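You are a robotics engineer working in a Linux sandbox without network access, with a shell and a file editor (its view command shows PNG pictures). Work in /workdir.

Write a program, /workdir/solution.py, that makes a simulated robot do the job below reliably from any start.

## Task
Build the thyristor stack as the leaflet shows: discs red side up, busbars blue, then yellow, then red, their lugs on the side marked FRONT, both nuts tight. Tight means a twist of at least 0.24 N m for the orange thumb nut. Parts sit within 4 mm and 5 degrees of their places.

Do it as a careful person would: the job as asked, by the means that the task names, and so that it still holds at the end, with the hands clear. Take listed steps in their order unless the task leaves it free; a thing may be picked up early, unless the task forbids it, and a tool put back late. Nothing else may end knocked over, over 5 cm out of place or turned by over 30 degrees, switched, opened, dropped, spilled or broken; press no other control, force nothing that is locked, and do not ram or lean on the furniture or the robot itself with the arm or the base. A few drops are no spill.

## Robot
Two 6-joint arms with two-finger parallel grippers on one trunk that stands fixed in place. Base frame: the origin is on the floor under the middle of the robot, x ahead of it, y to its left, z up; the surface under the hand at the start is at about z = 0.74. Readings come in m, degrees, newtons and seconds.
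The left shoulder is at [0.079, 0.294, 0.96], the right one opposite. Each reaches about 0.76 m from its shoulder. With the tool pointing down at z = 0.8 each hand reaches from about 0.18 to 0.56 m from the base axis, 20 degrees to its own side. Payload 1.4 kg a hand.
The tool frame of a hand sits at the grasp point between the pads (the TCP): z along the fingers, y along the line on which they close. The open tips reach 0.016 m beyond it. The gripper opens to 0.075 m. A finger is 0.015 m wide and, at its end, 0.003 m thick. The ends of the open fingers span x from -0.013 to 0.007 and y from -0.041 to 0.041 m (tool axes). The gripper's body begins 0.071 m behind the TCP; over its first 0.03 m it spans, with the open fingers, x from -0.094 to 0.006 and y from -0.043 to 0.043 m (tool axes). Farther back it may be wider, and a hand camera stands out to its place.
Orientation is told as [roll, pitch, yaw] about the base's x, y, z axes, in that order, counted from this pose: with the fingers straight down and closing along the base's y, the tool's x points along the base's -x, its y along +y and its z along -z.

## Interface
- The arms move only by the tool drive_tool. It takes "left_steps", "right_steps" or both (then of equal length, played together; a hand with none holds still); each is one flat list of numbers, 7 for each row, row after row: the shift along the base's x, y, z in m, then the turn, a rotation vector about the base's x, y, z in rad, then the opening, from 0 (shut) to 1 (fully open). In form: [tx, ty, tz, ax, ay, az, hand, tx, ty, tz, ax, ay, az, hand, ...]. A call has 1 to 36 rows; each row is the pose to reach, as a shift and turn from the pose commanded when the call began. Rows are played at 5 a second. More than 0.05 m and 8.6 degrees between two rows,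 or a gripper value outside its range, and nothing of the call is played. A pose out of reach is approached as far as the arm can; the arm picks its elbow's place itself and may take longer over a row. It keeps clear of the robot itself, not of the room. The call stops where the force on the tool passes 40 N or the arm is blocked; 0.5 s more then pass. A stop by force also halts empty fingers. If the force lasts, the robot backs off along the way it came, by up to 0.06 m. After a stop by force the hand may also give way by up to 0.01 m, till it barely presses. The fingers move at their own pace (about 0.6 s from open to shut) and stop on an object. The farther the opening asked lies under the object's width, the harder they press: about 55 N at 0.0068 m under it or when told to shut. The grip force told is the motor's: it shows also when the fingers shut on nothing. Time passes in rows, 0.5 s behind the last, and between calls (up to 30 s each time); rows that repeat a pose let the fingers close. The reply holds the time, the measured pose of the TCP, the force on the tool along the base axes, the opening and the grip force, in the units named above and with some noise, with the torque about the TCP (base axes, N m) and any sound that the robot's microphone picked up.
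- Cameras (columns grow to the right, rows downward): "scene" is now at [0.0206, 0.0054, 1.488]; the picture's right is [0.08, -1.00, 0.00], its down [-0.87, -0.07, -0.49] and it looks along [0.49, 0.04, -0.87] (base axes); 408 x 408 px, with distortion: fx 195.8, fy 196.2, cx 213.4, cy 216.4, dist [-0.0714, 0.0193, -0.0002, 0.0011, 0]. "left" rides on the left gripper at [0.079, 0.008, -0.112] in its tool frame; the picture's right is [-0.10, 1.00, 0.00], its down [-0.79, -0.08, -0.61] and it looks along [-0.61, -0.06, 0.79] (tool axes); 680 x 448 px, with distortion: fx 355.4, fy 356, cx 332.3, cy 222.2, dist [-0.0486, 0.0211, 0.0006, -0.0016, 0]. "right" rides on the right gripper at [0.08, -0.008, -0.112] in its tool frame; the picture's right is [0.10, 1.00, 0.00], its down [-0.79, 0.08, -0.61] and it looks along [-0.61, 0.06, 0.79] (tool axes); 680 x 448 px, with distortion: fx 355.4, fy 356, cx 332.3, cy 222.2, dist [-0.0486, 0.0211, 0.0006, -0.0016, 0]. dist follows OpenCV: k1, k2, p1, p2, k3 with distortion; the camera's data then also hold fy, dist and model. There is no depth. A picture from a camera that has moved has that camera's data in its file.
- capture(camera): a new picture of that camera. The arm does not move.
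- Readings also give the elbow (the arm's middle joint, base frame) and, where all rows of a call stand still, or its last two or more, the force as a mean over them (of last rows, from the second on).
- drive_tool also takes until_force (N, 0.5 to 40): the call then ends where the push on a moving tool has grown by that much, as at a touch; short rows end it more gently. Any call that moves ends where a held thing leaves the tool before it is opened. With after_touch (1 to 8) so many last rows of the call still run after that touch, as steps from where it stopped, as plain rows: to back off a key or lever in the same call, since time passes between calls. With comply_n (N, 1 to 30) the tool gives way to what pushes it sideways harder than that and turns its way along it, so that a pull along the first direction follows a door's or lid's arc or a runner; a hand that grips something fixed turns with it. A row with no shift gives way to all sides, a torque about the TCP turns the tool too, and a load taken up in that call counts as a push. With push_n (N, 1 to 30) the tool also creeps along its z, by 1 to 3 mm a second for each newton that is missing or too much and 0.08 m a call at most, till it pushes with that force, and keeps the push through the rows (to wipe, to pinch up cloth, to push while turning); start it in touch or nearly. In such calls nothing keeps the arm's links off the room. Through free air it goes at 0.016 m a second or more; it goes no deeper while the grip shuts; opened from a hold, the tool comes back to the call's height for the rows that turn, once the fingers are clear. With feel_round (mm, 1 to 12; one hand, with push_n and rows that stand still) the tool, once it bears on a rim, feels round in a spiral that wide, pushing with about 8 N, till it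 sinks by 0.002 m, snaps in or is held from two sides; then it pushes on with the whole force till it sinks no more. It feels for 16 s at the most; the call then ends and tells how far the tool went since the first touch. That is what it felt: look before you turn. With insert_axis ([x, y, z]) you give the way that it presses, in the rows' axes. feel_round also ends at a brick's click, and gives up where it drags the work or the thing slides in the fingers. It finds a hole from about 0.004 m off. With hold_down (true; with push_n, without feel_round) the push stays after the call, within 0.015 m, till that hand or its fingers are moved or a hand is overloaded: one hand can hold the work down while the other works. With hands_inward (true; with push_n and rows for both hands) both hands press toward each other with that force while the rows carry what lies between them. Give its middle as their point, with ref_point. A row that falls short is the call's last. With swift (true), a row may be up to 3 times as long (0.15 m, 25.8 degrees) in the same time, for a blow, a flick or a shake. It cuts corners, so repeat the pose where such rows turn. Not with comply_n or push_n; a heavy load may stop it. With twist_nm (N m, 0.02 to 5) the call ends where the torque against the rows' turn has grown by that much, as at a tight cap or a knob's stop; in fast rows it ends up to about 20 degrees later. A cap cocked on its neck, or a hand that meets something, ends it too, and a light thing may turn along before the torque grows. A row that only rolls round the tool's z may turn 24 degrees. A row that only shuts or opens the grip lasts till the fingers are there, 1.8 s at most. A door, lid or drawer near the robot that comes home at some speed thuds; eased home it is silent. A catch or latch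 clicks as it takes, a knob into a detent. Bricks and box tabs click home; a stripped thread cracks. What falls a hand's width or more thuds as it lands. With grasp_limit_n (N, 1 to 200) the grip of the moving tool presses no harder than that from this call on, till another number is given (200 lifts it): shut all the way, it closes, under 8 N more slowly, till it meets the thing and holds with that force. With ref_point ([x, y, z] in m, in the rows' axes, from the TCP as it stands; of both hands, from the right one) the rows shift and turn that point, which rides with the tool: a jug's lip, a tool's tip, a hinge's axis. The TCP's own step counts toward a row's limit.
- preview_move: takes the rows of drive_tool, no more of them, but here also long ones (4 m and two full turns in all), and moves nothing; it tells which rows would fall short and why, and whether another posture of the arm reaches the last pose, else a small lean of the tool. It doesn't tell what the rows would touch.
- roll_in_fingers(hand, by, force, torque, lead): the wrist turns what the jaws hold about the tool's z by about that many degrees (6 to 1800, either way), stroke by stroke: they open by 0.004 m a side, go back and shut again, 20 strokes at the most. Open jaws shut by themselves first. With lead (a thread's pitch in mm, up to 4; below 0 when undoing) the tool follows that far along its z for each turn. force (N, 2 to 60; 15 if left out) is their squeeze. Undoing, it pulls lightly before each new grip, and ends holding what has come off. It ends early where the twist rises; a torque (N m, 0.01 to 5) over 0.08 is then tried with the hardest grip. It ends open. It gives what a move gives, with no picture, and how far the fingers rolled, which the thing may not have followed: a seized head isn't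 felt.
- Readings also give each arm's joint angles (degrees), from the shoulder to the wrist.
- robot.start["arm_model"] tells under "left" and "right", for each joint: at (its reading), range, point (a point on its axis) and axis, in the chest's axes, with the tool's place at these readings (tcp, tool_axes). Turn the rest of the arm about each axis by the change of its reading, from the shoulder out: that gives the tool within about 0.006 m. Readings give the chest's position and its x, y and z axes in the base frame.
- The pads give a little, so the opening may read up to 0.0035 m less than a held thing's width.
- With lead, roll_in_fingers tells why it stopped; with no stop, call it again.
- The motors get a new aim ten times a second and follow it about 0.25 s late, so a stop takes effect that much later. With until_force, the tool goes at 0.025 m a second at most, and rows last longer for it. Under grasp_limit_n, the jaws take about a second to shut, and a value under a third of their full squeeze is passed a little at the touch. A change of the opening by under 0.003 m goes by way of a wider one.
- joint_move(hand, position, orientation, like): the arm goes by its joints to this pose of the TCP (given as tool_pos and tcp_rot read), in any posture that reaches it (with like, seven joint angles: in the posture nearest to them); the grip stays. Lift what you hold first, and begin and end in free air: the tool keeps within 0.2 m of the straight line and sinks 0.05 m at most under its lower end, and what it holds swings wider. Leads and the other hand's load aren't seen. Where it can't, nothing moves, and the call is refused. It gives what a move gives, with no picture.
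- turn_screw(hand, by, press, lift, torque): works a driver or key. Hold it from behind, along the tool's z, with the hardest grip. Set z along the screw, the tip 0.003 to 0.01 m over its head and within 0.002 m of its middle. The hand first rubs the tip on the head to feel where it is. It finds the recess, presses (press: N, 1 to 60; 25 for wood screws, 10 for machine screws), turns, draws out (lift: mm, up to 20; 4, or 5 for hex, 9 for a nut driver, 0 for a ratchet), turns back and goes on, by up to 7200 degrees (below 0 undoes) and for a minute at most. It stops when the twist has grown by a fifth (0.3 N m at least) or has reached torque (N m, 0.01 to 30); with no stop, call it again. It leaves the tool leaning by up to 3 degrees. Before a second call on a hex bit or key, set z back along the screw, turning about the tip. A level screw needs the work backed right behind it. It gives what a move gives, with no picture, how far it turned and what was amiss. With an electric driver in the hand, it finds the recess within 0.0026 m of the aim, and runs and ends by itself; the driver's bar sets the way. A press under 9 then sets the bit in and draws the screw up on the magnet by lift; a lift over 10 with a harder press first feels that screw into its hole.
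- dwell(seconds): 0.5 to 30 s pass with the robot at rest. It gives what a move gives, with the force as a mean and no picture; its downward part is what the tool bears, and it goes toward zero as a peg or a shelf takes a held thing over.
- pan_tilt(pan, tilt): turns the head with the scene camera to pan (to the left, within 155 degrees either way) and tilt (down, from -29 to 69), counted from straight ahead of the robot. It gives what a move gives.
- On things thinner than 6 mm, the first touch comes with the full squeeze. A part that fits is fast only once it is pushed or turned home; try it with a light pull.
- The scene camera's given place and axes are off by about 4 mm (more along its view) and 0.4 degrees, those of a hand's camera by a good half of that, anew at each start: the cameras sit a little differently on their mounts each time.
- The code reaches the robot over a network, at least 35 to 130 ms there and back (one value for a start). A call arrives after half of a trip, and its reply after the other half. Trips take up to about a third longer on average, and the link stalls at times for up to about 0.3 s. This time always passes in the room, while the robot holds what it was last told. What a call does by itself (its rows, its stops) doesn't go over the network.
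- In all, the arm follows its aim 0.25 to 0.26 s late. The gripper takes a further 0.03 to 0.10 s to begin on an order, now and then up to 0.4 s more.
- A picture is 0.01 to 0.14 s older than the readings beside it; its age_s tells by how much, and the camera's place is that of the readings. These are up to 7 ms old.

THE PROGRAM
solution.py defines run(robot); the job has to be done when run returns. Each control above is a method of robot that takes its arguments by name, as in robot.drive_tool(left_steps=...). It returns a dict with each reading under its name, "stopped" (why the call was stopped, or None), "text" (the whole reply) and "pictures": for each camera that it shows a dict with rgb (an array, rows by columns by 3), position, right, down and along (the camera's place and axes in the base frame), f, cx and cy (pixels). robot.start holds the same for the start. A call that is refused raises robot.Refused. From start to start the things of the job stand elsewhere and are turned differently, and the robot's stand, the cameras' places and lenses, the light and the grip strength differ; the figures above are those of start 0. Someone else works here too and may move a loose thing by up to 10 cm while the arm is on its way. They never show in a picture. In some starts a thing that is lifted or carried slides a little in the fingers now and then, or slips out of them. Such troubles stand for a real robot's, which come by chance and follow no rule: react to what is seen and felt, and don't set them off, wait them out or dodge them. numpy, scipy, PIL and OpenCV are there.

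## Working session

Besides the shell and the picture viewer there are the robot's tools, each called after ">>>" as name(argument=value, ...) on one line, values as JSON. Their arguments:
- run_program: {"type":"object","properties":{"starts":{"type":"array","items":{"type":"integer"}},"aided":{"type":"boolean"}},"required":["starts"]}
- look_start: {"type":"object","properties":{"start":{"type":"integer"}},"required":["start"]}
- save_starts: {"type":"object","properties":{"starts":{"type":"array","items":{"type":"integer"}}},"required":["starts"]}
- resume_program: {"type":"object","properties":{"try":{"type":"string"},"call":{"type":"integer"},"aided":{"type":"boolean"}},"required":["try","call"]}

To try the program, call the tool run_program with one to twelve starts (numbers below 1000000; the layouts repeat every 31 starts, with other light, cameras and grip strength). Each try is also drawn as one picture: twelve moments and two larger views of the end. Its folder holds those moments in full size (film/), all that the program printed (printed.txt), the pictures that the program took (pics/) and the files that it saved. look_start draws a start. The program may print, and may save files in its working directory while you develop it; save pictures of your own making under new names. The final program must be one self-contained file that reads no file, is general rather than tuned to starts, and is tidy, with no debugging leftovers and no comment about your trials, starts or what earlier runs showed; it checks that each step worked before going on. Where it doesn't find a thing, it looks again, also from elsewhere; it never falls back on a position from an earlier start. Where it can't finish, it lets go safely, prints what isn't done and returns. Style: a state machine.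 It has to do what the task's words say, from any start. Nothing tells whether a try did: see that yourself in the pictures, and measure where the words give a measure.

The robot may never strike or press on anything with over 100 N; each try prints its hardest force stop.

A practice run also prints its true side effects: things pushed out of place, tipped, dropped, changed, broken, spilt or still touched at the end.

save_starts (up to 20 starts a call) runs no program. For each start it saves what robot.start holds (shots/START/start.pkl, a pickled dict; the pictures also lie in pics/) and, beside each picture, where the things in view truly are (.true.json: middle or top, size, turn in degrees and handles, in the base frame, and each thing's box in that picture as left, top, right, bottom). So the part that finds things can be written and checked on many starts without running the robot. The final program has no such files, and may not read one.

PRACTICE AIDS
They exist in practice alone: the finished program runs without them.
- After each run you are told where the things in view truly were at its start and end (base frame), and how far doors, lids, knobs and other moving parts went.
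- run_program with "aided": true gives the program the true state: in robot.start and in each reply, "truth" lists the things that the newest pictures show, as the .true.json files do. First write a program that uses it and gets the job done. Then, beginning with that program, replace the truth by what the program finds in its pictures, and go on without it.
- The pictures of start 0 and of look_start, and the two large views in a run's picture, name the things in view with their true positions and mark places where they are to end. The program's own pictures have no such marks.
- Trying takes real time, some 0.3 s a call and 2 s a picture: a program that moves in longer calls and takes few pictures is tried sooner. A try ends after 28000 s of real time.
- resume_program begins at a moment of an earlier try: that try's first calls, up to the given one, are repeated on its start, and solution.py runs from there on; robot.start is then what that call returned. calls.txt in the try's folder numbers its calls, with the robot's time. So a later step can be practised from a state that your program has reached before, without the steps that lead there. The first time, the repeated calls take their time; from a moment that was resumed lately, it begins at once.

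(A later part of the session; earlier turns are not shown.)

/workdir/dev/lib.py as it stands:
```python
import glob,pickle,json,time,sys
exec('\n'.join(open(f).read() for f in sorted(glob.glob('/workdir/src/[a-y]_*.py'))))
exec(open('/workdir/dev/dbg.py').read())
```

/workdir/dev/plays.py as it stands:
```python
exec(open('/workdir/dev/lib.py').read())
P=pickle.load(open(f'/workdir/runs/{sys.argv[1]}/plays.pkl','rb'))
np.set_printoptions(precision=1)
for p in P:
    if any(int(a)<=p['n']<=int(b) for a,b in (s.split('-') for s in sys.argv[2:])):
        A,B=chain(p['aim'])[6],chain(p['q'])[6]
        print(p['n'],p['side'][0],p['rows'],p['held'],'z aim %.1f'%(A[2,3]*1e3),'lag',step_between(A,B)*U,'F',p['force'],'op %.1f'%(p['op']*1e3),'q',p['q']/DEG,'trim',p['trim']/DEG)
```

View /workdir/runs/018_start0/film.png

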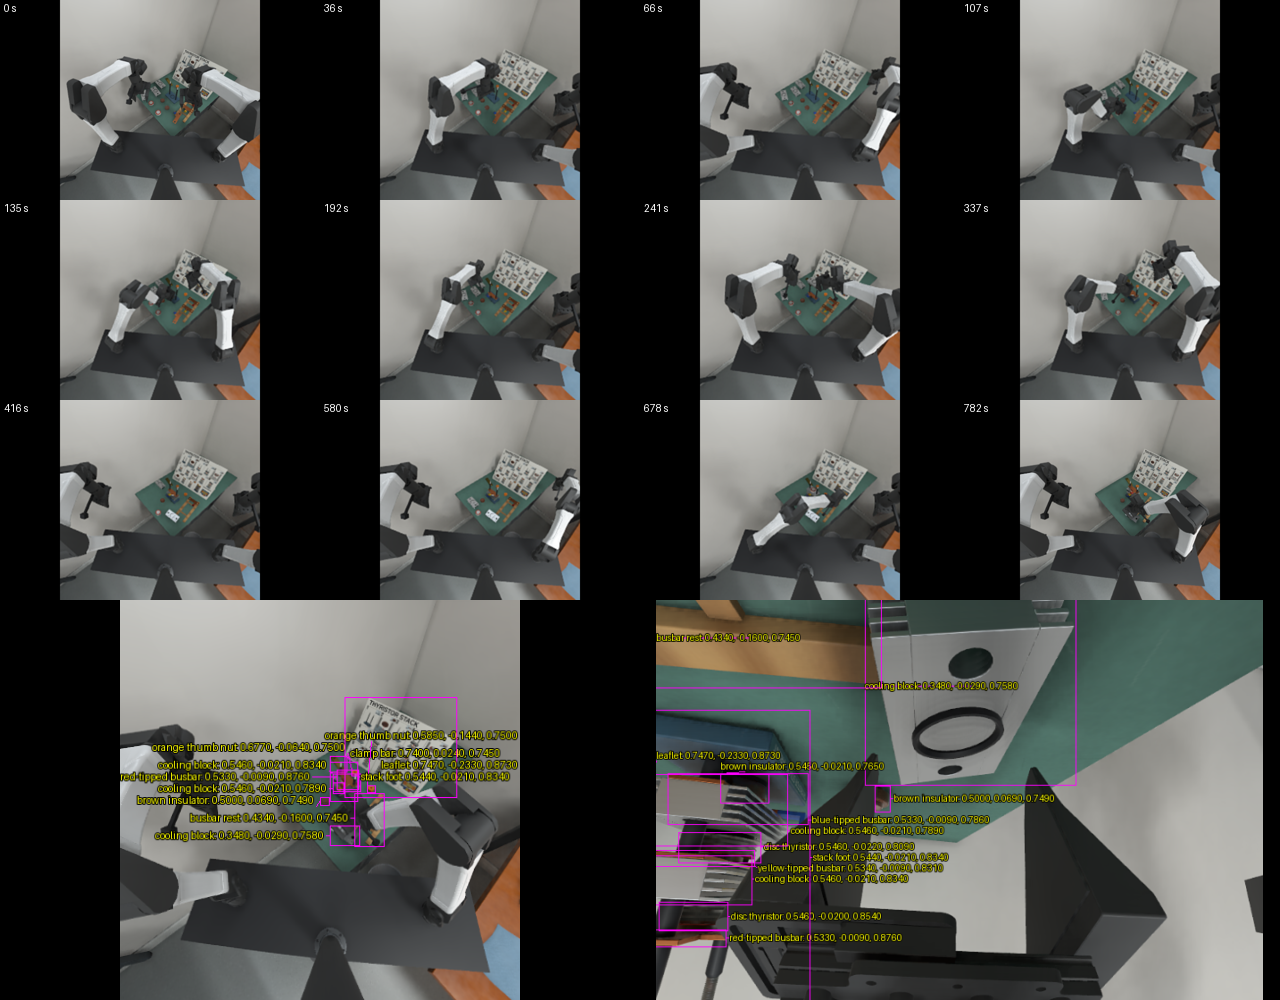

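```bash
cd /workdir; grep -E 'found|FETCH|HAUL|LOST|wiggle' runs/018_start0/log.txt | cut -c1-200 | awk -F'[# ]' '$2<225'; echo; sed -n '405,445p' runs/018_start0/calls.txt | cut -c1-200; python3 dev/plays.py 018_start0 411-418; python3 dev/plays.py 018_start0 435-441
```

```text
#5  found foot  true-est [ 1.12 -5.7   0.5 ] tilt 0
#5  found disc  true-est [0.35 1.08 0.02] tilt 0
#5  found cooling block  true-est [-1.51  3.53  0.96] tilt 0
#5  found cooling block  true-est [-2.22 -0.36  0.96] tilt 0
#5  found insulator  true-est [-0.93 -2.48  0.01] tilt 0
#5  found insulator  true-est [-1.55 -3.91 -0.  ] tilt 0
#5  found thumb nut  true-est [ 0.44 -4.85  0.  ] tilt 0 z 0.74 yaw 67.0
#5  found thumb nut  true-est [ 0.68 -3.48  0.  ] tilt 0 z 0.74 yaw 118.0
#5  found red busbar  true-est [ 0.37 -3.63 -2.74] tilt 0
#7  found disc  true-est [-1.45 -4.47  0.02] tilt 0
#7  found blue busbar  true-est [-2.41 -3.78 -3.05] tilt 17
#7  found yellow busbar  true-est [ -3.3  -11.03   5.2 ] tilt 0
#13  found clamp bar  true-est [-2.39 -6.03  0.02] tilt 0
#16  found cooling block  true-est [-1.69 -7.76  0.98] tilt 0
#37 FETCH 124s insulator left cost 12.6 lean 20 at [0. 0. 7.] w42 from [  52. -114.]/44 to [  33. -141.]/54
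#51 FETCH 159s insulator left cost 10.0 lean 61 at [ 0.  0. 12.] w42 from [  34. -140.]/54 to STACK tilt 0 z 19
#53  found busbar rest  true-est [83.86  7.75  0.02] tilt 0
#53 FETCH 170s insulator left cost 10.0 lean 61 at [-0.  0. 12.] w42 from [  34. -140.]/54 to STACK tilt 0 z 19
#66  look r seen 5 innov 1.7 busb!0.28/58/2 | insu 0.76/29/5 true-est [-0.87 -5.86 -0.89] tilt 2 inhand [-0.72 -0.12  0.92 -1.1   1.01  0.2 ] LOST busbar rest
#67  found busbar rest  true-est [  15.65 -122.88    0.02] tilt 0
#77  wiggle 2.5 [-0.41 -0.14  0.52  0.12  0.02  0.17] -> [ 0.21  0.67  1.39  0.36 -0.17  0.16]
#82 FETCH 243s blue busbar left cost 2.1 lean 48 at [-22. -48.   9.] w18 from [ 179. -110.]/-73 to STACK tilt 0 z 34
#86  found blue busbar moved 79 true-est [-0.22 -4.23  0.5 ] tilt 0
#86 FETCH 255s blue busbar left cost 4.0 lean 40 at [-22. -48.   9.] w18 from [ 225. -174.]/-80 to STACK tilt 0 z 34
#111 FETCH 319s cooling block left cost 8.9 lean 28 at [-0. -0.  9.] w56 from [-155.  -81.]/-7 to [ 115. -108.]/4
#129 FETCH 364s cooling block right cost 5.0 lean 56 at [48. -0. 10.] w56 from [ 113. -107.]/3 to STACK tilt 0 z 37
#160 FETCH 448s disc left cost 6.9 lean 69 at [0. 0. 8.] w50 from [ -77. -194.]/43 to STACK tilt 4 z 60
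#181  wiggle 2.5 [ 0.38  1.03  2.54  0.42 -0.06  0.04] -> [ 0.65  1.77  2.9   0.39 -0.16 -0.14]
#186 FETCH 517s yellow busbar left cost 1.5 lean 44 at [  0. -48.   9.] w18 from [177.  20.]/10 to STACK tilt 0 z 79
#213  wiggle 2.0 [-0.32  2.57  6.42  0.48  0.05 -0.14] -> [-0.11  2.04  6.57  0.68  0.06 -0.34]
#214  wiggle 4.0 [-0.11  2.04  6.57  0.68  0.06 -0.34] -> [-0.69  3.26  6.65  0.77 -0.09 -0.07]
#221 FETCH 608s cooling block left cost 7.9 lean 35 at [-0.  0.  9.] w56 from [-190. -194.]/-23 to [ 141. -131.]/-165

405 662.3 s drive_tool
406 662.3 s capture
407 662.6 s capture
408 666.9 s drive_tool
409 670.4 s drive_tool
410 672.0 s drive_tool
411 672.0 s capture
412 673.5 s drive_tool
413 674.8 s drive_tool
414 675.6 s drive_tool
415 676.6 s drive_tool
416 678.3 s drive_tool
417 678.4 s capture
418 680.1 s drive_tool
419 681.4 s drive_tool
420 686.0 s drive_tool
421 689.6 s drive_tool
422 689.7 s capture
423 693.2 s drive_tool
424 693.3 s capture
425 696.7 s drive_tool
426 701.1 s drive_tool
427 701.9 s drive_tool
428 702.6 s drive_tool
429 704.2 s drive_tool
430 704.2 s capture
431 706.0 s drive_tool
432 706.9 s drive_tool
433 707.6 s drive_tool
434 708.4 s drive_tool
435 708.4 s capture
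436 710.3 s drive_tool
437 711.3 s drive_tool
438 713.0 s drive_tool
439 713.1 s capture
440 718.5 s drive_tool
441 721.0 s drive_tool
442 722.3 s drive_tool
443 723.9 s drive_tool
444 727.7 s drive_tool
445 730.2 s drive_tool
412 l 2 None z aim -170.8 lag [ 0.2 -0.5  0.7 -0.  -0.2  0. ] F [0. 0. 0.] op 33.0 q [-54.9  66.9  41.1  12.6  16.1 -13.9] trim [ 0.   0.1 -0.3  0.1  0.  -0. ]
413 l 4 None z aim -189.3 lag [-0.6 -0.5  0.6  0.  -0.1  0. ] F [0. 0. 0.] op 33.0 q [-55.   68.8  41.5  10.4  16.2 -13.9] trim [ 0.   0.1 -0.3  0.1  0.  -0. ]
414 l 1 None z aim -190.8 lag [-0.2 -0.3  0.7 -0.1  0.1  0. ] F [0. 0. 0.] op 33.0 q [-54.9  69.   41.4  10.3  15.9 -14.1] trim [ 0.1  0.1 -0.3  0.1 -0.1 -0. ]
415 l 1 None z aim -190.8 lag [ 0.3 -0.9  1.  -0.3 -0.1  0. ] F [0. 0. 0.] op 17.4 q [-54.9  69.   41.5   9.9  16.  -14. ] trim [ 0.1  0.1 -0.3  0.1 -0.1 -0. ]
416 l 6 red busbar z aim -150.8 lag [ 1.3 -1.3  0.3 -0.2  0.1  0.1] F [0. 0. 1.] op 18.3 q [-54.8  65.3  39.5  15.8  15.8 -14. ] trim [ 0.1  0.1 -0.3  0.1 -0.1 -0. ]
418 r 12 None z aim 62.1 lag [0. 0. 0. 0. 0. 0.] F [0. 0. 0.] op 0.0 q [-13.8 -10.8  90.1  78.7   1.2 -13.4] trim [-0. -0. -0. -0. -0. -0.]
436 l 4 None z aim -188.1 lag [-0.4  0.6 -0.3  0.4  0.3  0.1] F [0. 0. 0.] op 33.0 q [-54.7  68.6  39.3  17.1  13.6 -13.4] trim [ 0.  -1.5 -0.2 -0.5  0.3  0. ]
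437 l 1 None z aim -188.1 lag [-0.3  0.3  0.2  0.3  0.2 -0. ] F [0. 0. 0.] op 17.4 q [-54.7  68.5  39.3  17.   13.5 -13.3] trim [ 0.  -1.5 -0.2 -0.5  0.3  0. ]
438 l 6 red busbar z aim -148.1 lag [ 0.   1.5 -0.9  0.5  0.2 -0. ] F [0. 0. 1.] op 17.4 q [-54.6  64.7  37.8  22.5  13.6 -13.2] trim [ 0.  -1.5 -0.2 -0.5  0.3  0. ]
440 r 19 None z aim 26.8 lag [-1.4 -0.2 -0.5  0.1  0.2  0. ] F [0. 0. 0.] op 0.0 q [ 14.3  48.   25.9  59.8  20.3 -39.2] trim [-0. -0. -0. -0. -0. -0.]
```

```bash
cd /workdir; cat dev/mont.py dev/plays.py; ls runs/018_start0/pics | head -5;  ls runs/018_start0 | head -20; python3 dev/plays.py 018_start22 42-48; python3 dev/plays.py 018_start22 110-117
```

```text
import sys,cv2,numpy as np,os
# mont.py out cols scale files...
out,cols,sc=sys.argv[1],int(sys.argv[2]),float(sys.argv[3])
ims=[]
for f in sys.argv[4:]:
    im=cv2.imread(f)
    if 'scene' not in f and 'film' not in f and 'dbg' not in f: im=im[::-1,::-1].copy()
    im=cv2.resize(im,None,fx=sc,fy=sc,interpolation=cv2.INTER_CUBIC if sc>1 else cv2.INTER_AREA)
    cv2.putText(im,os.path.basename(f)[:-4],(5,15),0,.5,(0,255,255),1)
    ims.append(im)
H=max(i.shape[0] for i in ims);W=max(i.shape[1] for i in ims)
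ims=[cv2.copyMakeBorder(i,0,H-i.shape[0],0,W-i.shape[1],0) for i in ims]
while len(ims)%cols: ims.append(ims[0]*0)
cv2.imwrite(out,np.vstack([np.hstack(ims[i:i+cols]) for i in range(0,len(ims),cols)]))
exec(open('/workdir/dev/lib.py').read())
P=pickle.load(open(f'/workdir/runs/{sys.argv[1]}/plays.pkl','rb'))
np.set_printoptions(precision=1)
for p in P:
    if any(int(a)<=p['n']<=int(b) for a,b in (s.split('-') for s in sys.argv[2:])):
        A,B=chain(p['aim'])[6],chain(p['q'])[6]
        print(p['n'],p['side'][0],p['rows'],p['held'],'z aim %.1f'%(A[2,3]*1e3),'lag',step_between(A,B)*U,'F',p['force'],'op %.1f'%(p['op']*1e3),'q',p['q']/DEG,'trim',p['trim']/DEG)
000_left.json
000_left.png
000_right.json
000_right.png
000_scene.json
calls.txt
ck_003_search.pkl
ck_005_search.pkl
ck_007_search.pkl
ck_010_search.pkl
ck_013_search.pkl
ck_016_search.pkl
ck_019_search.pkl
ck_022_search.pkl
ck_024_search.pkl
ck_027_search.pkl
ck_029_search.pkl
ck_032_search.pkl
ck_034_read_foot.pkl
ck_034_search.pkl
ck_037_choose.pkl
ck_037_fetch.pkl
ck_044_set_aside.pkl
ck_051_choose.pkl
ck_051_fetch.pkl
42 l 2 None z aim -168.1 lag [-1.3  0.8 -1.4 -0.1  0.3  0. ] F [0. 0. 0.] op 57.6 q [-20.9  28.  142.6 -59.2 -41.5  31.2] trim [0. 0. 0. 0. 0. 0.]
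43 l 4 None z aim -186.5 lag [ 1.   0.  -0.2 -0.3  0.1  0. ] F [0. 0. 0.] op 57.6 q [-20.8  34.5 141.5 -65.  -41.8  31.1] trim [0. 0. 0. 0. 0. 0.]
44 l 1 None z aim -186.5 lag [ 0.7 -0.6 -0.  -0.2  0.2 -0.1] F [0. 0. 0.] op 40.3 q [-21.   34.3 141.5 -64.7 -41.7  31.2] trim [0. 0. 0. 0. 0. 0.]
45 l 6 insulator z aim -146.6 lag [-1.7  0.3 -0.7 -0.2  0.4 -0.1] F [0.  0.  0.4] op 40.3 q [-20.9  20.3 142.7 -51.6 -41.8  31.2] trim [0. 0. 0. 0. 0. 0.]
47 r 18 None z aim -20.6 lag [ 0.  -0.5  0.  -0.2  0.2 -0.2] F [0. 0. 0.] op 0.0 q [ 29.2  42.6  42.9  84.9  -4.5 -68.8] trim [0. 0. 0. 0. 0. 0.]
110 l 4 None z aim -186.7 lag [ 1.  -1.3  0.3 -0.1  0.1 -0.1] F [0. 0. 0.] op 57.2 q [-34.1  33.2 132.4 -45.4 -51.1  43.9] trim [ 0.   0.2 -0.4  0.4  0.  -0.1]
111 l 1 None z aim -188.1 lag [ 1.2 -1.2 -0.6 -0.1 -0.  -0.1] F [0. 0. 0.] op 57.2 q [-34.1  33.8 132.3 -46.  -51.1  44. ] trim [ 0.1  0.2 -0.2  0.3  0.1 -0. ]
112 l 1 None z aim -188.1 lag [-0.3  1.3 -0.9 -0.   0.2  0. ] F [0. 0. 0.] op 57.2 q [-33.9  33.7 132.9 -46.2 -51.2  44. ] trim [ 0.1 -0.   0.   0.3  0.1 -0. ]
113 l 1 None z aim -188.1 lag [-1.   1.3 -1.1  0.   0.3  0.1] F [0. 0. 0.] op 40.3 q [-34.   33.7 133.1 -46.5 -51.1  43.7] trim [ 0.1 -0.   0.   0.3  0.1 -0. ]
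114 l 6 insulator z aim -148.2 lag [-1.6  2.6 -1.8  0.3  0.7  0.2] F [0.  0.  0.4] op 40.3 q [-33.8  22.2 133.4 -34.7 -51.1  43.9] trim [ 0.1 -0.   0.   0.3  0.1 -0. ]
116 r 15 None z aim -79.3 lag [-0.6 -1.9 -3.2  0.2  0.4 -0.5] F [0. 0. 0.] op 0.0 q [ 16.   63.3  21.4  51.2  20.2 -26.5] trim [0. 0. 0. 0. 0. 0.]
```

```bash
cd /workdir; R=runs/018_start0; S=runs/018_start22; rm -f m.png; python3 dev/mont.py m.png 3 0.9 $R/dbg_411.jpg $R/dbg_417.jpg $R/dbg_439.jpg $R/dbg_455.jpg $S/dbg_046.jpg $S/dbg_115.jpg; cat src/c_belief.py src/d_vision.py
```

```text
# ---------------------------------------------------------------- what the robot believes

class Belief:
    """One Kalman filter over the errors of the arms, the cameras and all things."""

    def __init__(self):
        self.frames, self.cov = [], np.zeros((0, 0))

    def add(self, frame, sigma):
        frame.slot = slice(len(self.cov), len(self.cov) + len(sigma))
        self.frames.append(frame)
        self.cov = np.pad(self.cov, (0, len(sigma)))
        self.loosen(frame, sigma)

    def loosen(self, frame, sigma):
        self.cov[frame.slot, frame.slot] += np.diag(sigma ** 2) if sigma.ndim == 1 else sigma @ sigma.T

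    def put(self, frame, T, sigma, parent=None):
        """Forget where a frame was: it is now at T in its parent."""
        frame.T, frame.parent = nudge(step_between(np.eye(4), T)), parent
        self.cov[frame.slot] = self.cov[:, frame.slot] = 0
        self.loosen(frame, sigma)

    def link(self, frame, other=None):
        """How the errors move a frame against another, in the frame's own axes."""
        J = frame.jacobian(len(self.cov))
        if other is not None:
            J = J - other.jacobian(len(self.cov))
        return adjoint(inv(frame.world())) @ J

    def doubt(self, frame, other=None):
        H = self.link(frame, other)
        return H @ self.cov @ H.T

    def learn(self, frame, other, weight, pull, floor):
        """Take in a sighting, given as the normal equations of the frame's relative pose."""
        soften = np.linalg.inv(np.eye(6) + weight * floor ** 2)
        weight, pull = soften @ weight, soften @ pull
        H = self.link(frame, other)
        cross = self.cov @ H.T
        gain = cross @ np.linalg.inv(np.eye(6) + weight @ H @ cross)
        self.cov -= gain @ weight @ cross.T
        self.cov = (self.cov + self.cov.T) / 2
        change = gain @ pull
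        for each in self.frames:
            each.correct(change[each.slot])


class Frame:
    """An uncertain pose in a parent frame, or in the room."""

    def __init__(self, belief, T, sigma, parent=None):
        self.T, self.parent = T, parent
        belief.add(self, sigma)

    def world(self):
        return self.T if self.parent is None else self.parent.world() @ self.T

    def jacobian(self, size):
        J = np.zeros((6, size)) if self.parent is None else self.parent.jacobian(size)
        J[:, self.slot] = adjoint(self.world())
        return J

    def correct(self, change):
        self.T = self.T @ nudge(change)


SHOULDER_OUT, UPPER_ARM, FOREARM, WRIST_LINK = 0.02, 0.264, 0.2522, 0.074
FOREARM_RISE = 13.76 * DEG
WRIST_TO_TCP = shift(0.1663, 0, -0.0441) @ turn(1, np.pi / 2)
JOINT_AXES = [2, 1, 1, 1, 2, 0]
JOINT_LOW = np.array([-140, -88, 0, -88, -88, -118]) * DEG
JOINT_HIGH = np.array([140, 118, 161, 88, 88, 118]) * DEG


def chain(q):
    """Frames of the six joints and the tool for yaw, shoulder, bend, pitch, side and roll."""
    links = [shift(), shift(SHOULDER_OUT), shift(z=UPPER_ARM) @ turn(1, -np.pi / 2),
             shift(FOREARM) @ turn(1, FOREARM_RISE), shift(WRIST_LINK), shift()]
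    frames = [np.eye(4)]
    for k, link in enumerate(links):
        frames.append(frames[-1] @ link @ turn(JOINT_AXES[k], q[..., k]))
    return np.stack(frames[1:] + [frames[-1] @ WRIST_TO_TCP], -3)


def unchain(T):
    """Joint angles for a tool pose, elbow up. Out of reach, the bend is zero."""
    W = T @ inv(WRIST_TO_TCP)
    yaw = np.arctan2(W[..., 1, 3], W[..., 0, 3])
    M = turn(2, -yaw) @ W
    pitch = wrap(np.arctan2(-M[..., 2, 0], M[..., 0, 0]) - np.pi / 2) + np.pi / 2
    out = M[..., 0, 3] - SHOULDER_OUT - WRIST_LINK * np.cos(pitch)
    up = M[..., 2, 3] + WRIST_LINK * np.sin(pitch)
    cosine = (out ** 2 + up ** 2 - UPPER_ARM ** 2 - FOREARM ** 2) / (2 * UPPER_ARM * FOREARM)
    bend = np.arccos(np.clip(cosine, -1, 1))
    rise = np.arctan2(up, out) + np.arctan2(FOREARM * np.sin(bend), UPPER_ARM + FOREARM * np.cos(bend))
    return np.stack([yaw, np.pi / 2 - rise, bend, pitch + rise - bend - FOREARM_RISE,
                     np.arcsin(np.clip(M[..., 1, 0], -1, 1)), np.arctan2(-M[..., 1, 2], M[..., 1, 1])], -1)


def joint_lines(frames):
    axes = np.stack([frames[..., k, :3, axis] for k, axis in enumerate(JOINT_AXES)], -2)
    return frames[..., :6, :3, 3], axes


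def weight_torque(frames, point, first=6):
    """Torque of one newton of weight at a point on each joint before it."""
    places, axes = joint_lines(frames)
    return -np.cross(axes, point[..., None, :] - places)[..., 2] * (np.arange(6) < first)


class Hand:
    """Where a tool truly is: the joints have offsets, give under load and have some play."""

    OFFSET = np.array([1.5, 2, 2, 3, 3, 3]) * DEG
    GIVE = np.array([0, 0.06, 0.1, 0.5, 0.5, 0.5]) * DEG
    PLAY = np.array([0.06, 0.05, 0.06, 0.12, 0.12, 0.15]) * DEG

    def __init__(self, belief, place):
        self.belief, self.place = belief, place
        self.base = Frame(belief, place, spread(2, 2, 0.3, 0.3))
        self.error, self.q, self.load = np.zeros(18), np.zeros(6), 0.0
        belief.add(self, np.r_[self.OFFSET, self.GIVE, self.PLAY])

    def torque(self, q):
        F = chain(q)
        return (weight_torque(F, F[..., 2, :3, 3], 2) * 13 + weight_torque(F, F[..., 3, :3, 3], 3) * 10
                + weight_torque(F, carry(F[..., 6, :, :], np.array([[-0.044, 0, -0.11]]))[..., 0, :]) * 9
                + weight_torque(F, F[..., 6, :3, 3]) * self.load)

    def offset(self, q):
        return self.error[:6] + self.error[6:12] * self.torque(q) + self.error[12:]

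    def frames(self, q):
        return self.base.T @ chain(q + self.offset(q))

    def world(self):
        return self.frames(self.q)[6]

    def joints(self, T, margin=3 * DEG, bend=14 * DEG):
        """Joint readings that bring the tool to T, and whether the arm can take them."""
        true = unchain(inv(self.base.T) @ T)
        q = true - self.offset(true - self.offset(true))
        ok = ((q > JOINT_LOW + margin) & (q < JOINT_HIGH - margin)).all(-1)
        return q, ok & (np.minimum(q[..., 2], true[..., 2]) > bend)

    def read(self, T):
        q = unchain(inv(self.place) @ T)
        keep = np.exp(-abs(q - self.q) / (3 * DEG) - 0.02)
        self.q = q
        self.error[12:] *= keep
        cov, play = self.belief.cov, slice(self.slot.stop - 6, self.slot.stop)
        cov[play] *= keep[:, None]
        cov[:, play] *= keep
        cov[play, play] += np.diag((1 - keep ** 2) * self.PLAY ** 2)

    def jacobian(self, size):
        J = self.base.jacobian(size)
        places, axes = joint_lines(self.frames(self.q))
        screws = np.vstack([np.cross(places, axes).T, axes.T])
        J[:, self.slot] = np.hstack([screws, screws * self.torque(self.q), screws])
        return J

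    def correct(self, change):
        self.error += change


# ---------------------------------------------------------------- pictures

def camera_pose(picture):
    u, _, vt = np.linalg.svd(np.c_[picture['right'], picture['down'], picture['along']])
    T = shift(*picture['position'])
    T[:3, :3] = u @ vt
    return T


def sample(image, uv):
    flat = uv.reshape(-1, uv.shape[-2], 2).astype(np.float32)
    values = np.concatenate([cv2.remap(image, part, None, cv2.INTER_LINEAR, borderMode=cv2.BORDER_REPLICATE)
                             for part in np.array_split(flat, len(flat) // 30000 + 1)])
    return values.reshape(uv.shape[:-1] + image.shape[2:])


class Picture:
    def __init__(self, data):
        self.rgb = np.asarray(data['rgb'], np.float32)
        self.size = np.array(self.rgb.shape[1::-1])
        self.focal = np.array([data['f'], data.get('fy', data['f'])])
        self.centre = np.array([data['cx'], data['cy']])
        self.lens = np.array(data.get('dist', np.zeros(5)), float)
        self.smooth = cv2.GaussianBlur(self.rgb, (0, 0), 0.7)
        level = np.median(self.smooth, (0, 1)) + 15
        image = self.smooth * (90 / np.sqrt(level * level.mean())).astype(np.float32)
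        self.gx, self.gy = cv2.Scharr(image, -1, 1, 0) / 32, cv2.Scharr(image, -1, 0, 1) / 32
        xx, yy, xy = (cv2.GaussianBlur((a * b).sum(2), (0, 0), 1.5)
                      for a, b in ((self.gx, self.gx), (self.gy, self.gy), (self.gx, self.gy)))
        self.grain = np.dstack([xx - yy, 2 * xy]) / (xx + yy + 6)[..., None]

    def project(self, points):
        """Pixels of points that are given in the camera's axes."""
        depth = np.maximum(points[..., 2], 1e-3)
        x, y = points[..., 0] / depth, points[..., 1] / depth
        r = np.minimum(x * x + y * y, 2.5)
        k1, k2, p1, p2 = self.lens[:4]
        g = 1 + k1 * r + k2 * r * r
        return np.stack([x * g + 2 * p1 * x * y + p2 * (r + 2 * x * x),
                         y * g + p1 * (r + 2 * y * y) + 2 * p2 * x * y], -1) * self.focal + self.centre

    def onto(self, eye, pixels, height):
        """Where the rays of some pixels come down to a height; far off where they never do."""
        rays = np.c_[(pixels - self.centre) / self.focal, np.ones(len(pixels))]
        for _ in range(4):
            rays[:, :2] += (pixels - self.project(rays)) / self.focal
        rays = rays @ eye[:3, :3].T
        return eye[:3, 3] + rays * ((height - eye[2, 3]) / np.minimum(rays[:, 2], -1e-3))[:, None]

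    @cached_property
    def labels(self):
        """The colour of each pixel. The mat is the common tint that is greener than another common one."""
        logs = np.log(self.smooth + 4)
        tints = np.dstack([logs[..., 0] - logs[..., 1], logs[..., 2] - logs[..., 1], logs.mean(2)]).reshape(-1, 3)
        counts, bins, _ = np.histogram2d(*tints[::5, :2].T, 200, [[-2, 2]] * 2)
        counts = ndimage.gaussian_filter(counts, 1.5)
        peak = np.unravel_index((counts * np.roll(counts, (-15, -4), (0, 1))).argmax(), counts.shape)
        mat = tints[norm(tints[:, :2] - bins[list(peak)] - 0.01) < 0.08]
        tints = (tints - np.r_[np.median(mat[:, :2], 0), np.percentile(mat[:, 2], 60)]) * [1, 1, 0.2]
        shades = np.vstack([np.linspace(*ends, 3) for ends in COLOURS.values()]) * [1, 1, 0.2]
        return (((shades ** 2).sum(1) - 2 * tints @ shades.T).argmin(1) // 3).reshape(self.rgb.shape[:2])

    def labels_without(self, hulls):
        """The colours, blacked out over some hulls that are given in the camera's axes."""
        labels = self.labels.astype(np.uint8)
        for hull in hulls:
            if (hull[:, 2] > 0.02).all():
                cv2.fillConvexPoly(labels, cv2.convexHull(self.project(hull).round().astype(np.int32)), BLACK)
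        return labels

    def likeness(self, shape, T, labels):
        """How well the colours fit a shape at each of the poses T. Black may hide anything."""
        points, colours = carry(T, shape.spots[:, :3]), shape.spots[:, 6]
        facing = (shape.spots[:, 3:6] @ T[:, :3, :3].swapaxes(1, 2) * points).sum(2) < -0.15 * norm(points)
        u, v = np.clip(self.project(points).round().astype(int) + 1, 0, self.size + 1).transpose(2, 0, 1)
        seen = np.pad(labels, 1, constant_values=BLACK)[v, u]
        match = ((seen == colours) + 0.45 * (seen == BLACK)) * facing
        kinds = colours[:, None] == np.unique(colours)
        weights = np.sqrt(facing @ kinds.astype(float)) + 1e-6
        return (match @ kinds / weights).sum(1) / weights.sum(1)

    def candidates(self, shape, rest, eye, labels, allowed, averted=np.pi):
        """The likeness and the pose of the best few places for a thing that rests on the bench.

        Its corners must lie at allowed points, and its front must not be averted from the eye by more than an angle.
        """
        random, count = np.random.default_rng(0), 2500
        base = box_corners(shape.corners.min(0), shape.corners.max(0))[::2]
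        spots = shape.spots[shape.spots[:, 3:6] @ rest[2, :3] > 0.2]
        pixels = np.argwhere(labels[::2, ::2] == spots[0, 6])[:, ::-1] * 2
        pixels = pixels[allowed(self.onto(eye, pixels, TABLE + shape.height / 4))]
        if len(pixels) < 6:
            return []
        T = turn(2, random.uniform(-np.pi, np.pi, count)) @ shift(z=TABLE) @ rest
        marks = carry(T, random.choice(spots[spots[:, 6] == spots[0, 6]], (count, 1))[..., :3])[:, 0]
        T[:, :3, 3] += self.onto(eye, random.choice(pixels, count), marks[:, 2]) - marks
        for scale, keep in ((1.5, 24), (1, 16), (0.5, 8), (0.25, 6), (0, 3)):
            scores = self.likeness(shape, inv(eye) @ T, labels) - ~allowed(carry(T, base)).all(1)
            scores -= abs(wrap(np.arctan2(*(eye - T)[:, 1::-1, 3].T) + np.pi / 2 - yaw_of(T))) > averted
            marks, best = carry(T, HOLES * (shape.symmetry > 0)), []
            while len(best) < keep and scores.max() > -1:
                best.append((scores.max(), T[scores.argmax()]))
                scores[norm(marks - marks[scores.argmax()]).mean(1) < 10 * MM] = -1
            steps = random.normal(size=(600, 6)) * spread(5 + 40 * shape.radius, 0, 0, 8) * scale
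            steps[:len(best)] = 0
            T = stepped(np.array([pose for _, pose in best])[np.arange(600) % len(best)], steps)
        return best

    def shows(self, points, blockers):
        uv = self.project(points)
        ok = (uv > 3).all(1) & (uv < self.size - 4).all(1) & (points[:, 2] > 0.03)
        ok[ok] = ~hidden(np.zeros(3), points[ok], blockers)
        return ok

    def across(self, points, along, dark):
        """Pixels of edge points, the normals of the edges there, and which way is darker."""
        uv = self.project(points)
        tangent = self.project(points + 1e-4 * along) - uv
        normal = tangent[..., ::-1] * [-1, 1] / (norm(tangent)[..., None] + 1e-12)
        return uv, normal, np.sign(((self.project(points + 1e-4 * dark) - uv) * normal).sum(-1))

    def edge_offsets(self, uv, normal, darker, span):
        """How far along each normal the likeliest edge lies, and whether there is one."""
        steps = np.arange(-span, span + 0.01, 0.5)
        line = uv[:, None] + steps[:, None] * normal[:, None]
        gx, gy = sample(self.gx, line), sample(self.gy, line)
        nx, ny = normal[:, 0, None, None], normal[:, 1, None, None]
        slope = gx * nx + gy * ny
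        strength = norm(slope)
        peak = np.zeros(strength.shape, bool)
        peak[:, 1:-1] = (strength[:, 1:-1] >= strength[:, :-2]) & (strength[:, 1:-1] > strength[:, 2:])
        peak &= (norm(gy * nx - gx * ny) < 0.6 * strength) & (strength > 2) & (darker[:, None] * slope.sum(2) <= 0)
        score = peak * np.sqrt(np.minimum(strength, 14)) * np.exp(-(steps / span) ** 2)
        rows, best = np.arange(len(uv)), score.argmax(1)
        found, best = score[rows, best] > 0, np.clip(best, 1, len(steps) - 2)
        a, b, c = (strength[rows, best + k] for k in (-1, 0, 1))
        return found * (steps[best] + 0.25 * (a - c) / np.minimum(a - 2 * b + c, -1e-6)), found

    def facing_edges(self, shape, T, blockers):
        edges = shape.outline(inv(T)[:3, 3])
        return edges[self.shows(carry(T, edges[:, :3]), np.concatenate([blockers, moved_solids(T, shape.solids)]))]

    def sweep(self, shape, T, doubt, blockers, keep=4):
        """The poses near T whose edges best follow the grain of the picture."""
        edges = self.facing_edges(shape, T, blockers)
        if len(edges) < 8:
            return [T]
        edges, random = edges[::len(edges) // 60 + 1], np.random.default_rng(0)
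        values, axes = np.linalg.eigh(doubt)
        best = np.zeros((1, 6))
        for scale, count in ((1.1, 2000), (0.3, 800), (0.15, 400)):
            x = best[np.arange(count) % len(best)]
            x[len(best):] += scale * (random.normal(size=(count - len(best), 6)) * np.sqrt(abs(values))) @ axes.T
            poses = T @ nudge(x)
            uv = self.project(carry(poses, edges[:, :3]))
            t = self.project(carry(poses, edges[:, :3] + 1e-4 * edges[:, 3:6])) - uv
            twice = np.stack([t[..., 1] ** 2 - t[..., 0] ** 2, -2 * t[..., 0] * t[..., 1]], -1)
            score = (sample(self.grain, uv) * twice / (norm(twice)[..., None] + 1e-12)).sum(2).mean(1)
            chosen = []
            while len(chosen) < 12 and score.max() > -1:
                chosen.append(score.argmax())
                score[norm(uv[:, ::6] - uv[chosen[-1], ::6]).mean(1) < 3] = -1
            best = x[chosen]
        return list(T @ nudge(best[:keep]))


class Fit:
    """A shape laid onto the edges of a picture, starting from a guess."""

    def __init__(self, picture, shape, expected, doubt, blockers, guess=None, spans=(5, 4, 3, 2.5, 2)):
        self.share, self.count, self.surprise, self.T = 0.0, 0, np.inf, expected
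        prior = np.linalg.inv(doubt + np.diag(spread(0.1, 0.1, 0.1, 0.1) ** 2))
        x = np.zeros(6) if guess is None else step_between(np.eye(4), inv(expected) @ guess)
        for round_, span in enumerate(spans):
            T = expected @ nudge(x)
            if round_ % 2 == 0:
                edges = picture.facing_edges(shape, T, blockers)
            if len(edges) < 8:
                return
            points, R = carry(T, edges[:, :3]), T[:3, :3]
            uv, normal, darker = picture.across(points, edges[:, 3:6] @ R.T, edges[:, 6:] @ R.T)
            offset, found = picture.edge_offsets(uv, normal, darker, span)
            slope = ((picture.project(points + 1e-5 * R.T[:, None]) - uv) * normal).sum(2).T / 1e-5
            J, dx = np.c_[slope, np.cross(edges[:, :3], slope)], np.zeros(6)
            for scale in (0.6, 0.45, 0.35, 0.35):
                w = found / (1 + ((offset - J @ dx) / (scale * span)) ** 2) ** 2 / 0.6 ** 2
                self.weight = (J.T * w) @ J
                self.pull = self.weight @ x + (J.T * w) @ offset
                dx = np.linalg.solve(self.weight + prior, self.pull) - x
            x = x + dx
        self.matched = found & (abs(offset - J @ dx) < 1)
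        self.T, self.edges, self.surprise = expected @ nudge(x), edges, x @ prior @ x
        self.share, self.count = self.matched.mean(), len(edges)


def best_fit(picture, shape, expected, doubt, blockers, guess=None):
    """Fit from the expected pose; sweep for better beginnings when that is not clearly right."""
    fits = [Fit(picture, shape, expected, doubt, blockers, guess)]
    blur = np.sqrt(np.trace(doubt[:3, :3])) * picture.focal[0] / norm(expected[:3, 3])
    if blur > 5 or (blur > 2.5 and fits[0].share < 0.7):
        starts = picture.sweep(shape, expected if guess is None else guess, doubt, blockers)
        fits += [Fit(picture, shape, expected, doubt, blockers, start) for start in starts]
    return max(fits, key=lambda fit: fit.share * np.sqrt(fit.count) - 0.02 * min(fit.surprise, 100))


class Fingers:
    """The outline of the open fingers, as their own camera sees it."""

    solids = np.zeros((0, FACES, 4))

    def __init__(self, opening):
        rows = []
        for a, b, count in zip(FINGER_OUTLINE, FINGER_OUTLINE[1:], (8, 10, 2, 5, 12)):
            inward = np.array([-0.004, 0.003, -0.008]) - (a + b) / 2
            for t in np.arange(1, count + 1) / (count + 1):
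                rows.append(np.r_[a + t * (b - a) + opening / 2 * EY, (b - a) / norm(b - a), inward / norm(inward)])
        self.rows = np.vstack([rows, np.array(rows) * np.tile([1, -1, 1], 3)])

    def outline(self, eye):
        return self.rows
```

View /workdir/m.png

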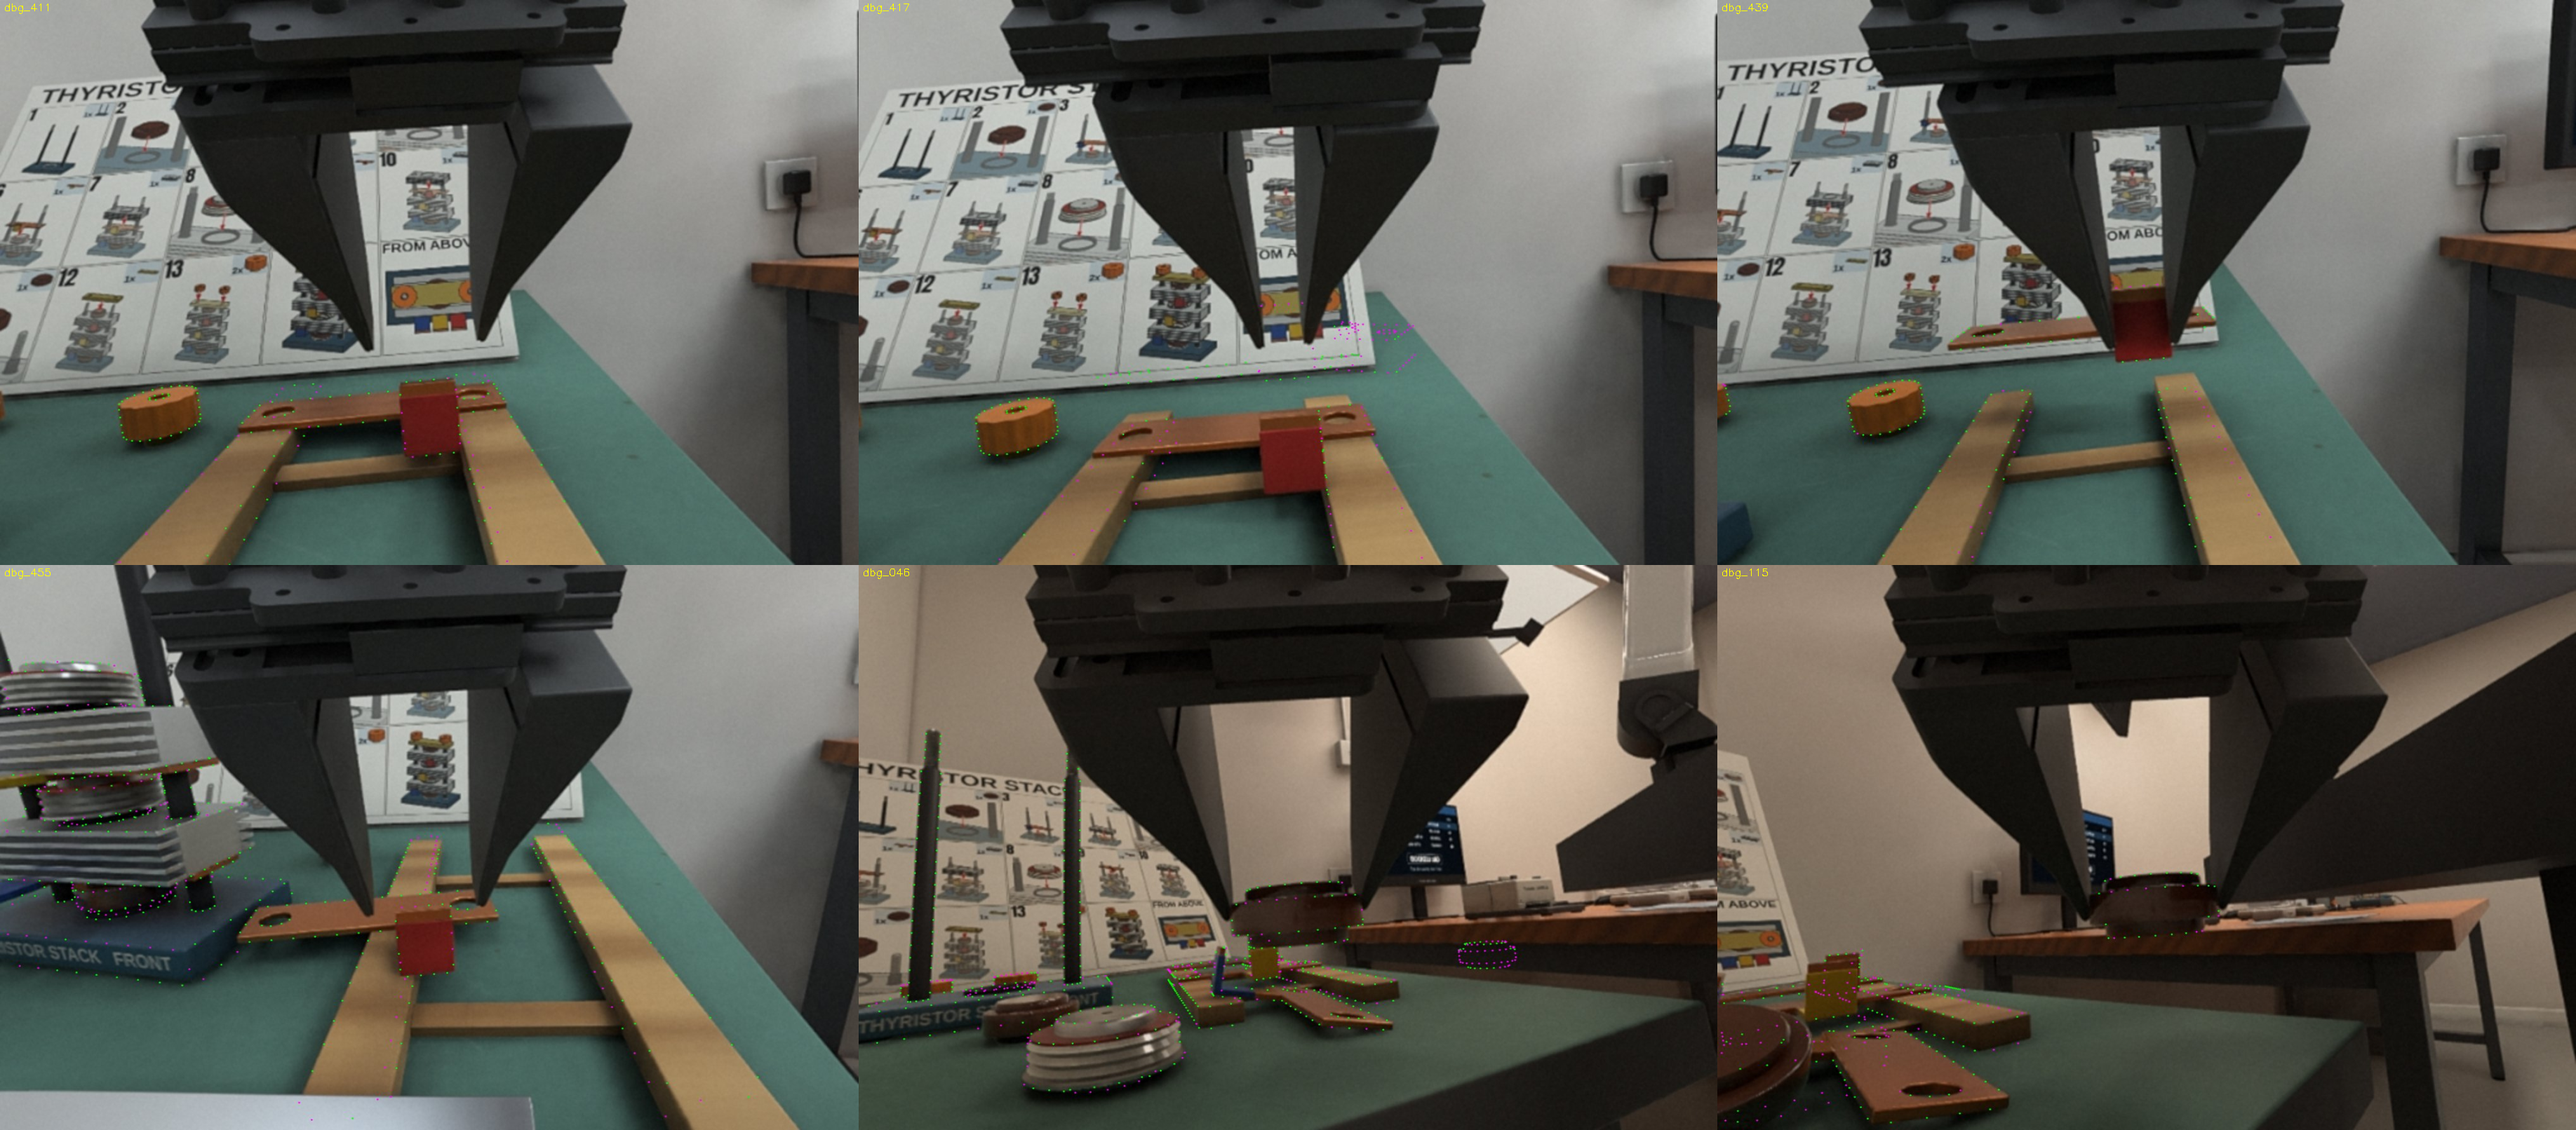

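```bash
cd /workdir; for d in runs/*/; do f=$d/log.txt; [ -f $f ] || f=$d/printed.txt; echo $d calls $(wc -l < $d/calls.txt) lifts $(grep -c -E 'BRING|SET_ASIDE' $f) slips $(grep -c -E 'left the tool' $f) moved $(grep -c -E 'found .* moved' $f); done; grep -h -o -E '^#[0-9]+|\| [a-z]+|inhand.*' runs/017_start0/log.txt | paste -sd' ' | sed 's/ #/\n#/g' | grep inhand | awk '{print}' | cut -c1-80 | awk 'NR%3==1' | head -40
```

```text
runs/002_start1/ calls lifts slips moved
runs/004_start0/ calls 14 lifts 0 slips 0 moved 0
runs/005_start0/ calls 26 lifts 0 slips 0 moved 0
runs/006_start0/ calls 41 lifts 0 slips 0 moved 0
runs/007_start0/ calls 3 lifts 0 slips 0 moved 0
runs/007_start21/ calls 3 lifts 0 slips 0 moved 0
runs/009_start0/ calls 32 lifts 0 slips 0 moved 0
runs/010_start0/ calls 47 lifts 0 slips 0 moved 0
runs/011_start0/ calls 189 lifts 6 slips 0 moved 0
runs/012_start0/ calls 52 lifts 1 slips 0 moved 0
runs/012_start22/ calls 39 lifts 1 slips 0 moved 0
runs/013_start22/ calls 90 lifts 0 slips 0 moved 0
runs/014_start0/ calls 145 lifts 1 slips 0 moved 0
runs/015_start0/ calls 90 lifts 1 slips 0 moved 0
runs/016_start0/ calls 83 lifts 3 slips 0 moved 0
runs/016_start22/ calls 61 lifts 2 slips 0 moved 0
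runs/017_start0/ calls 1105 lifts 24 slips 0 moved 0
runs/017_start22/ calls 1759 lifts 123 slips 1 moved 0
runs/018_start0/ calls 486 lifts 14 slips 3 moved 2
runs/018_start22/ calls 164 lifts 4 slips 2 moved 7
#26 | insu inhand [ 1.21 -1.3   1.73 -0.84 -1.12  0.  ]
#45 | insu inhand [-1.83 -0.51 -2.51 -0.43 -0.35 -0.01]
#65 | blue inhand [-0.36 -1.41  1.13  0.02 -0.23  0.25]
#71 | blue inhand [-0.43 -1.35  0.76 -0.42 -0.19  0.32]
#108 | cool inhand [-0.86  0.36  0.47  0.38 -1.7   0.15]
#114 | cool inhand [-2.07  0.99 -0.88  0.69 -0.1   0.6 ]
#140 | disc inhand [ 0.37  0.81 -0.59 -0.56  0.01 -0.01]
#145 | disc inhand [ 0.3   0.58 -0.85 -0.9   0.14 -0.02]
#167 | yell inhand [-0.98 -1.05 -1.25 -0.82 -0.73  1.03]
#187 | cool inhand [ 1.14 -0.04  0.48 -0.09 -0.21  0.12]
#207 | cool inhand [ 0.12 -0.08 -1.63  0.12  0.24  0.12]
#230 | disc inhand [ 0.3   1.03  0.35  0.94 -0.95  0.04]
#238 | disc inhand [-0.01 -0.75 -0.09  0.01 -0.68  0.03]
#258 | red inhand [ 1.24  0.26  1.44  0.51 -0.59 -0.16]
#263 | red inhand [ 2.36  0.16 -0.12  0.49 -3.56 -0.14]
#315 | cool inhand [ 0.3  -0.08  0.48 -0.15  0.19 -0.2 ]
#319 | cool inhand [ 0.06 -0.09  0.3  -0.14 -0.01 -0.29]
#344 | insu inhand [ 0.18  1.06  2.04 -0.28  0.    0.01]
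#362 | thum inhand [ 0.09 -0.25 -1.62 -0.43 -0.22  0.01]
#427 | clam inhand [-0.15 -0.17 -1.39 -0.06 -0.25 -0.26]
#433 | clam inhand [ 0.33 -0.03 -1.13  0.11 -0.8  -0.25]
#452 | thum inhand [ 0.07  0.54  0.69  0.03 -0.06 -0.05]
#457 | thum inhand [-0.11  0.72  0.31 -0.15 -0.14  0.01]
#633 | thum inhand [-0.32  1.54 -0.59  0.48 -0.18  0.05]
#638 | thum inhand [-0.39  1.8  -0.66  0.47 -0.11  0.05]
#645 | thum inhand [-0.43  2.01 -0.66  0.41 -0.14  0.05]
#667 | thum inhand [ 0.53  0.07 -0.23 -0.12  0.11  0.01]
#671 | thum inhand [ 0.82  0.15 -0.53  0.02  0.24 -0.01]bash: runs/002_start1//calls.txt: No such file or directory
grep: runs/002_start1//printed.txt: No such file or directory
grep: runs/002_start1//printed.txt: No such file or directory
grep: runs/002_start1//printed.txt: No such file or directory
```

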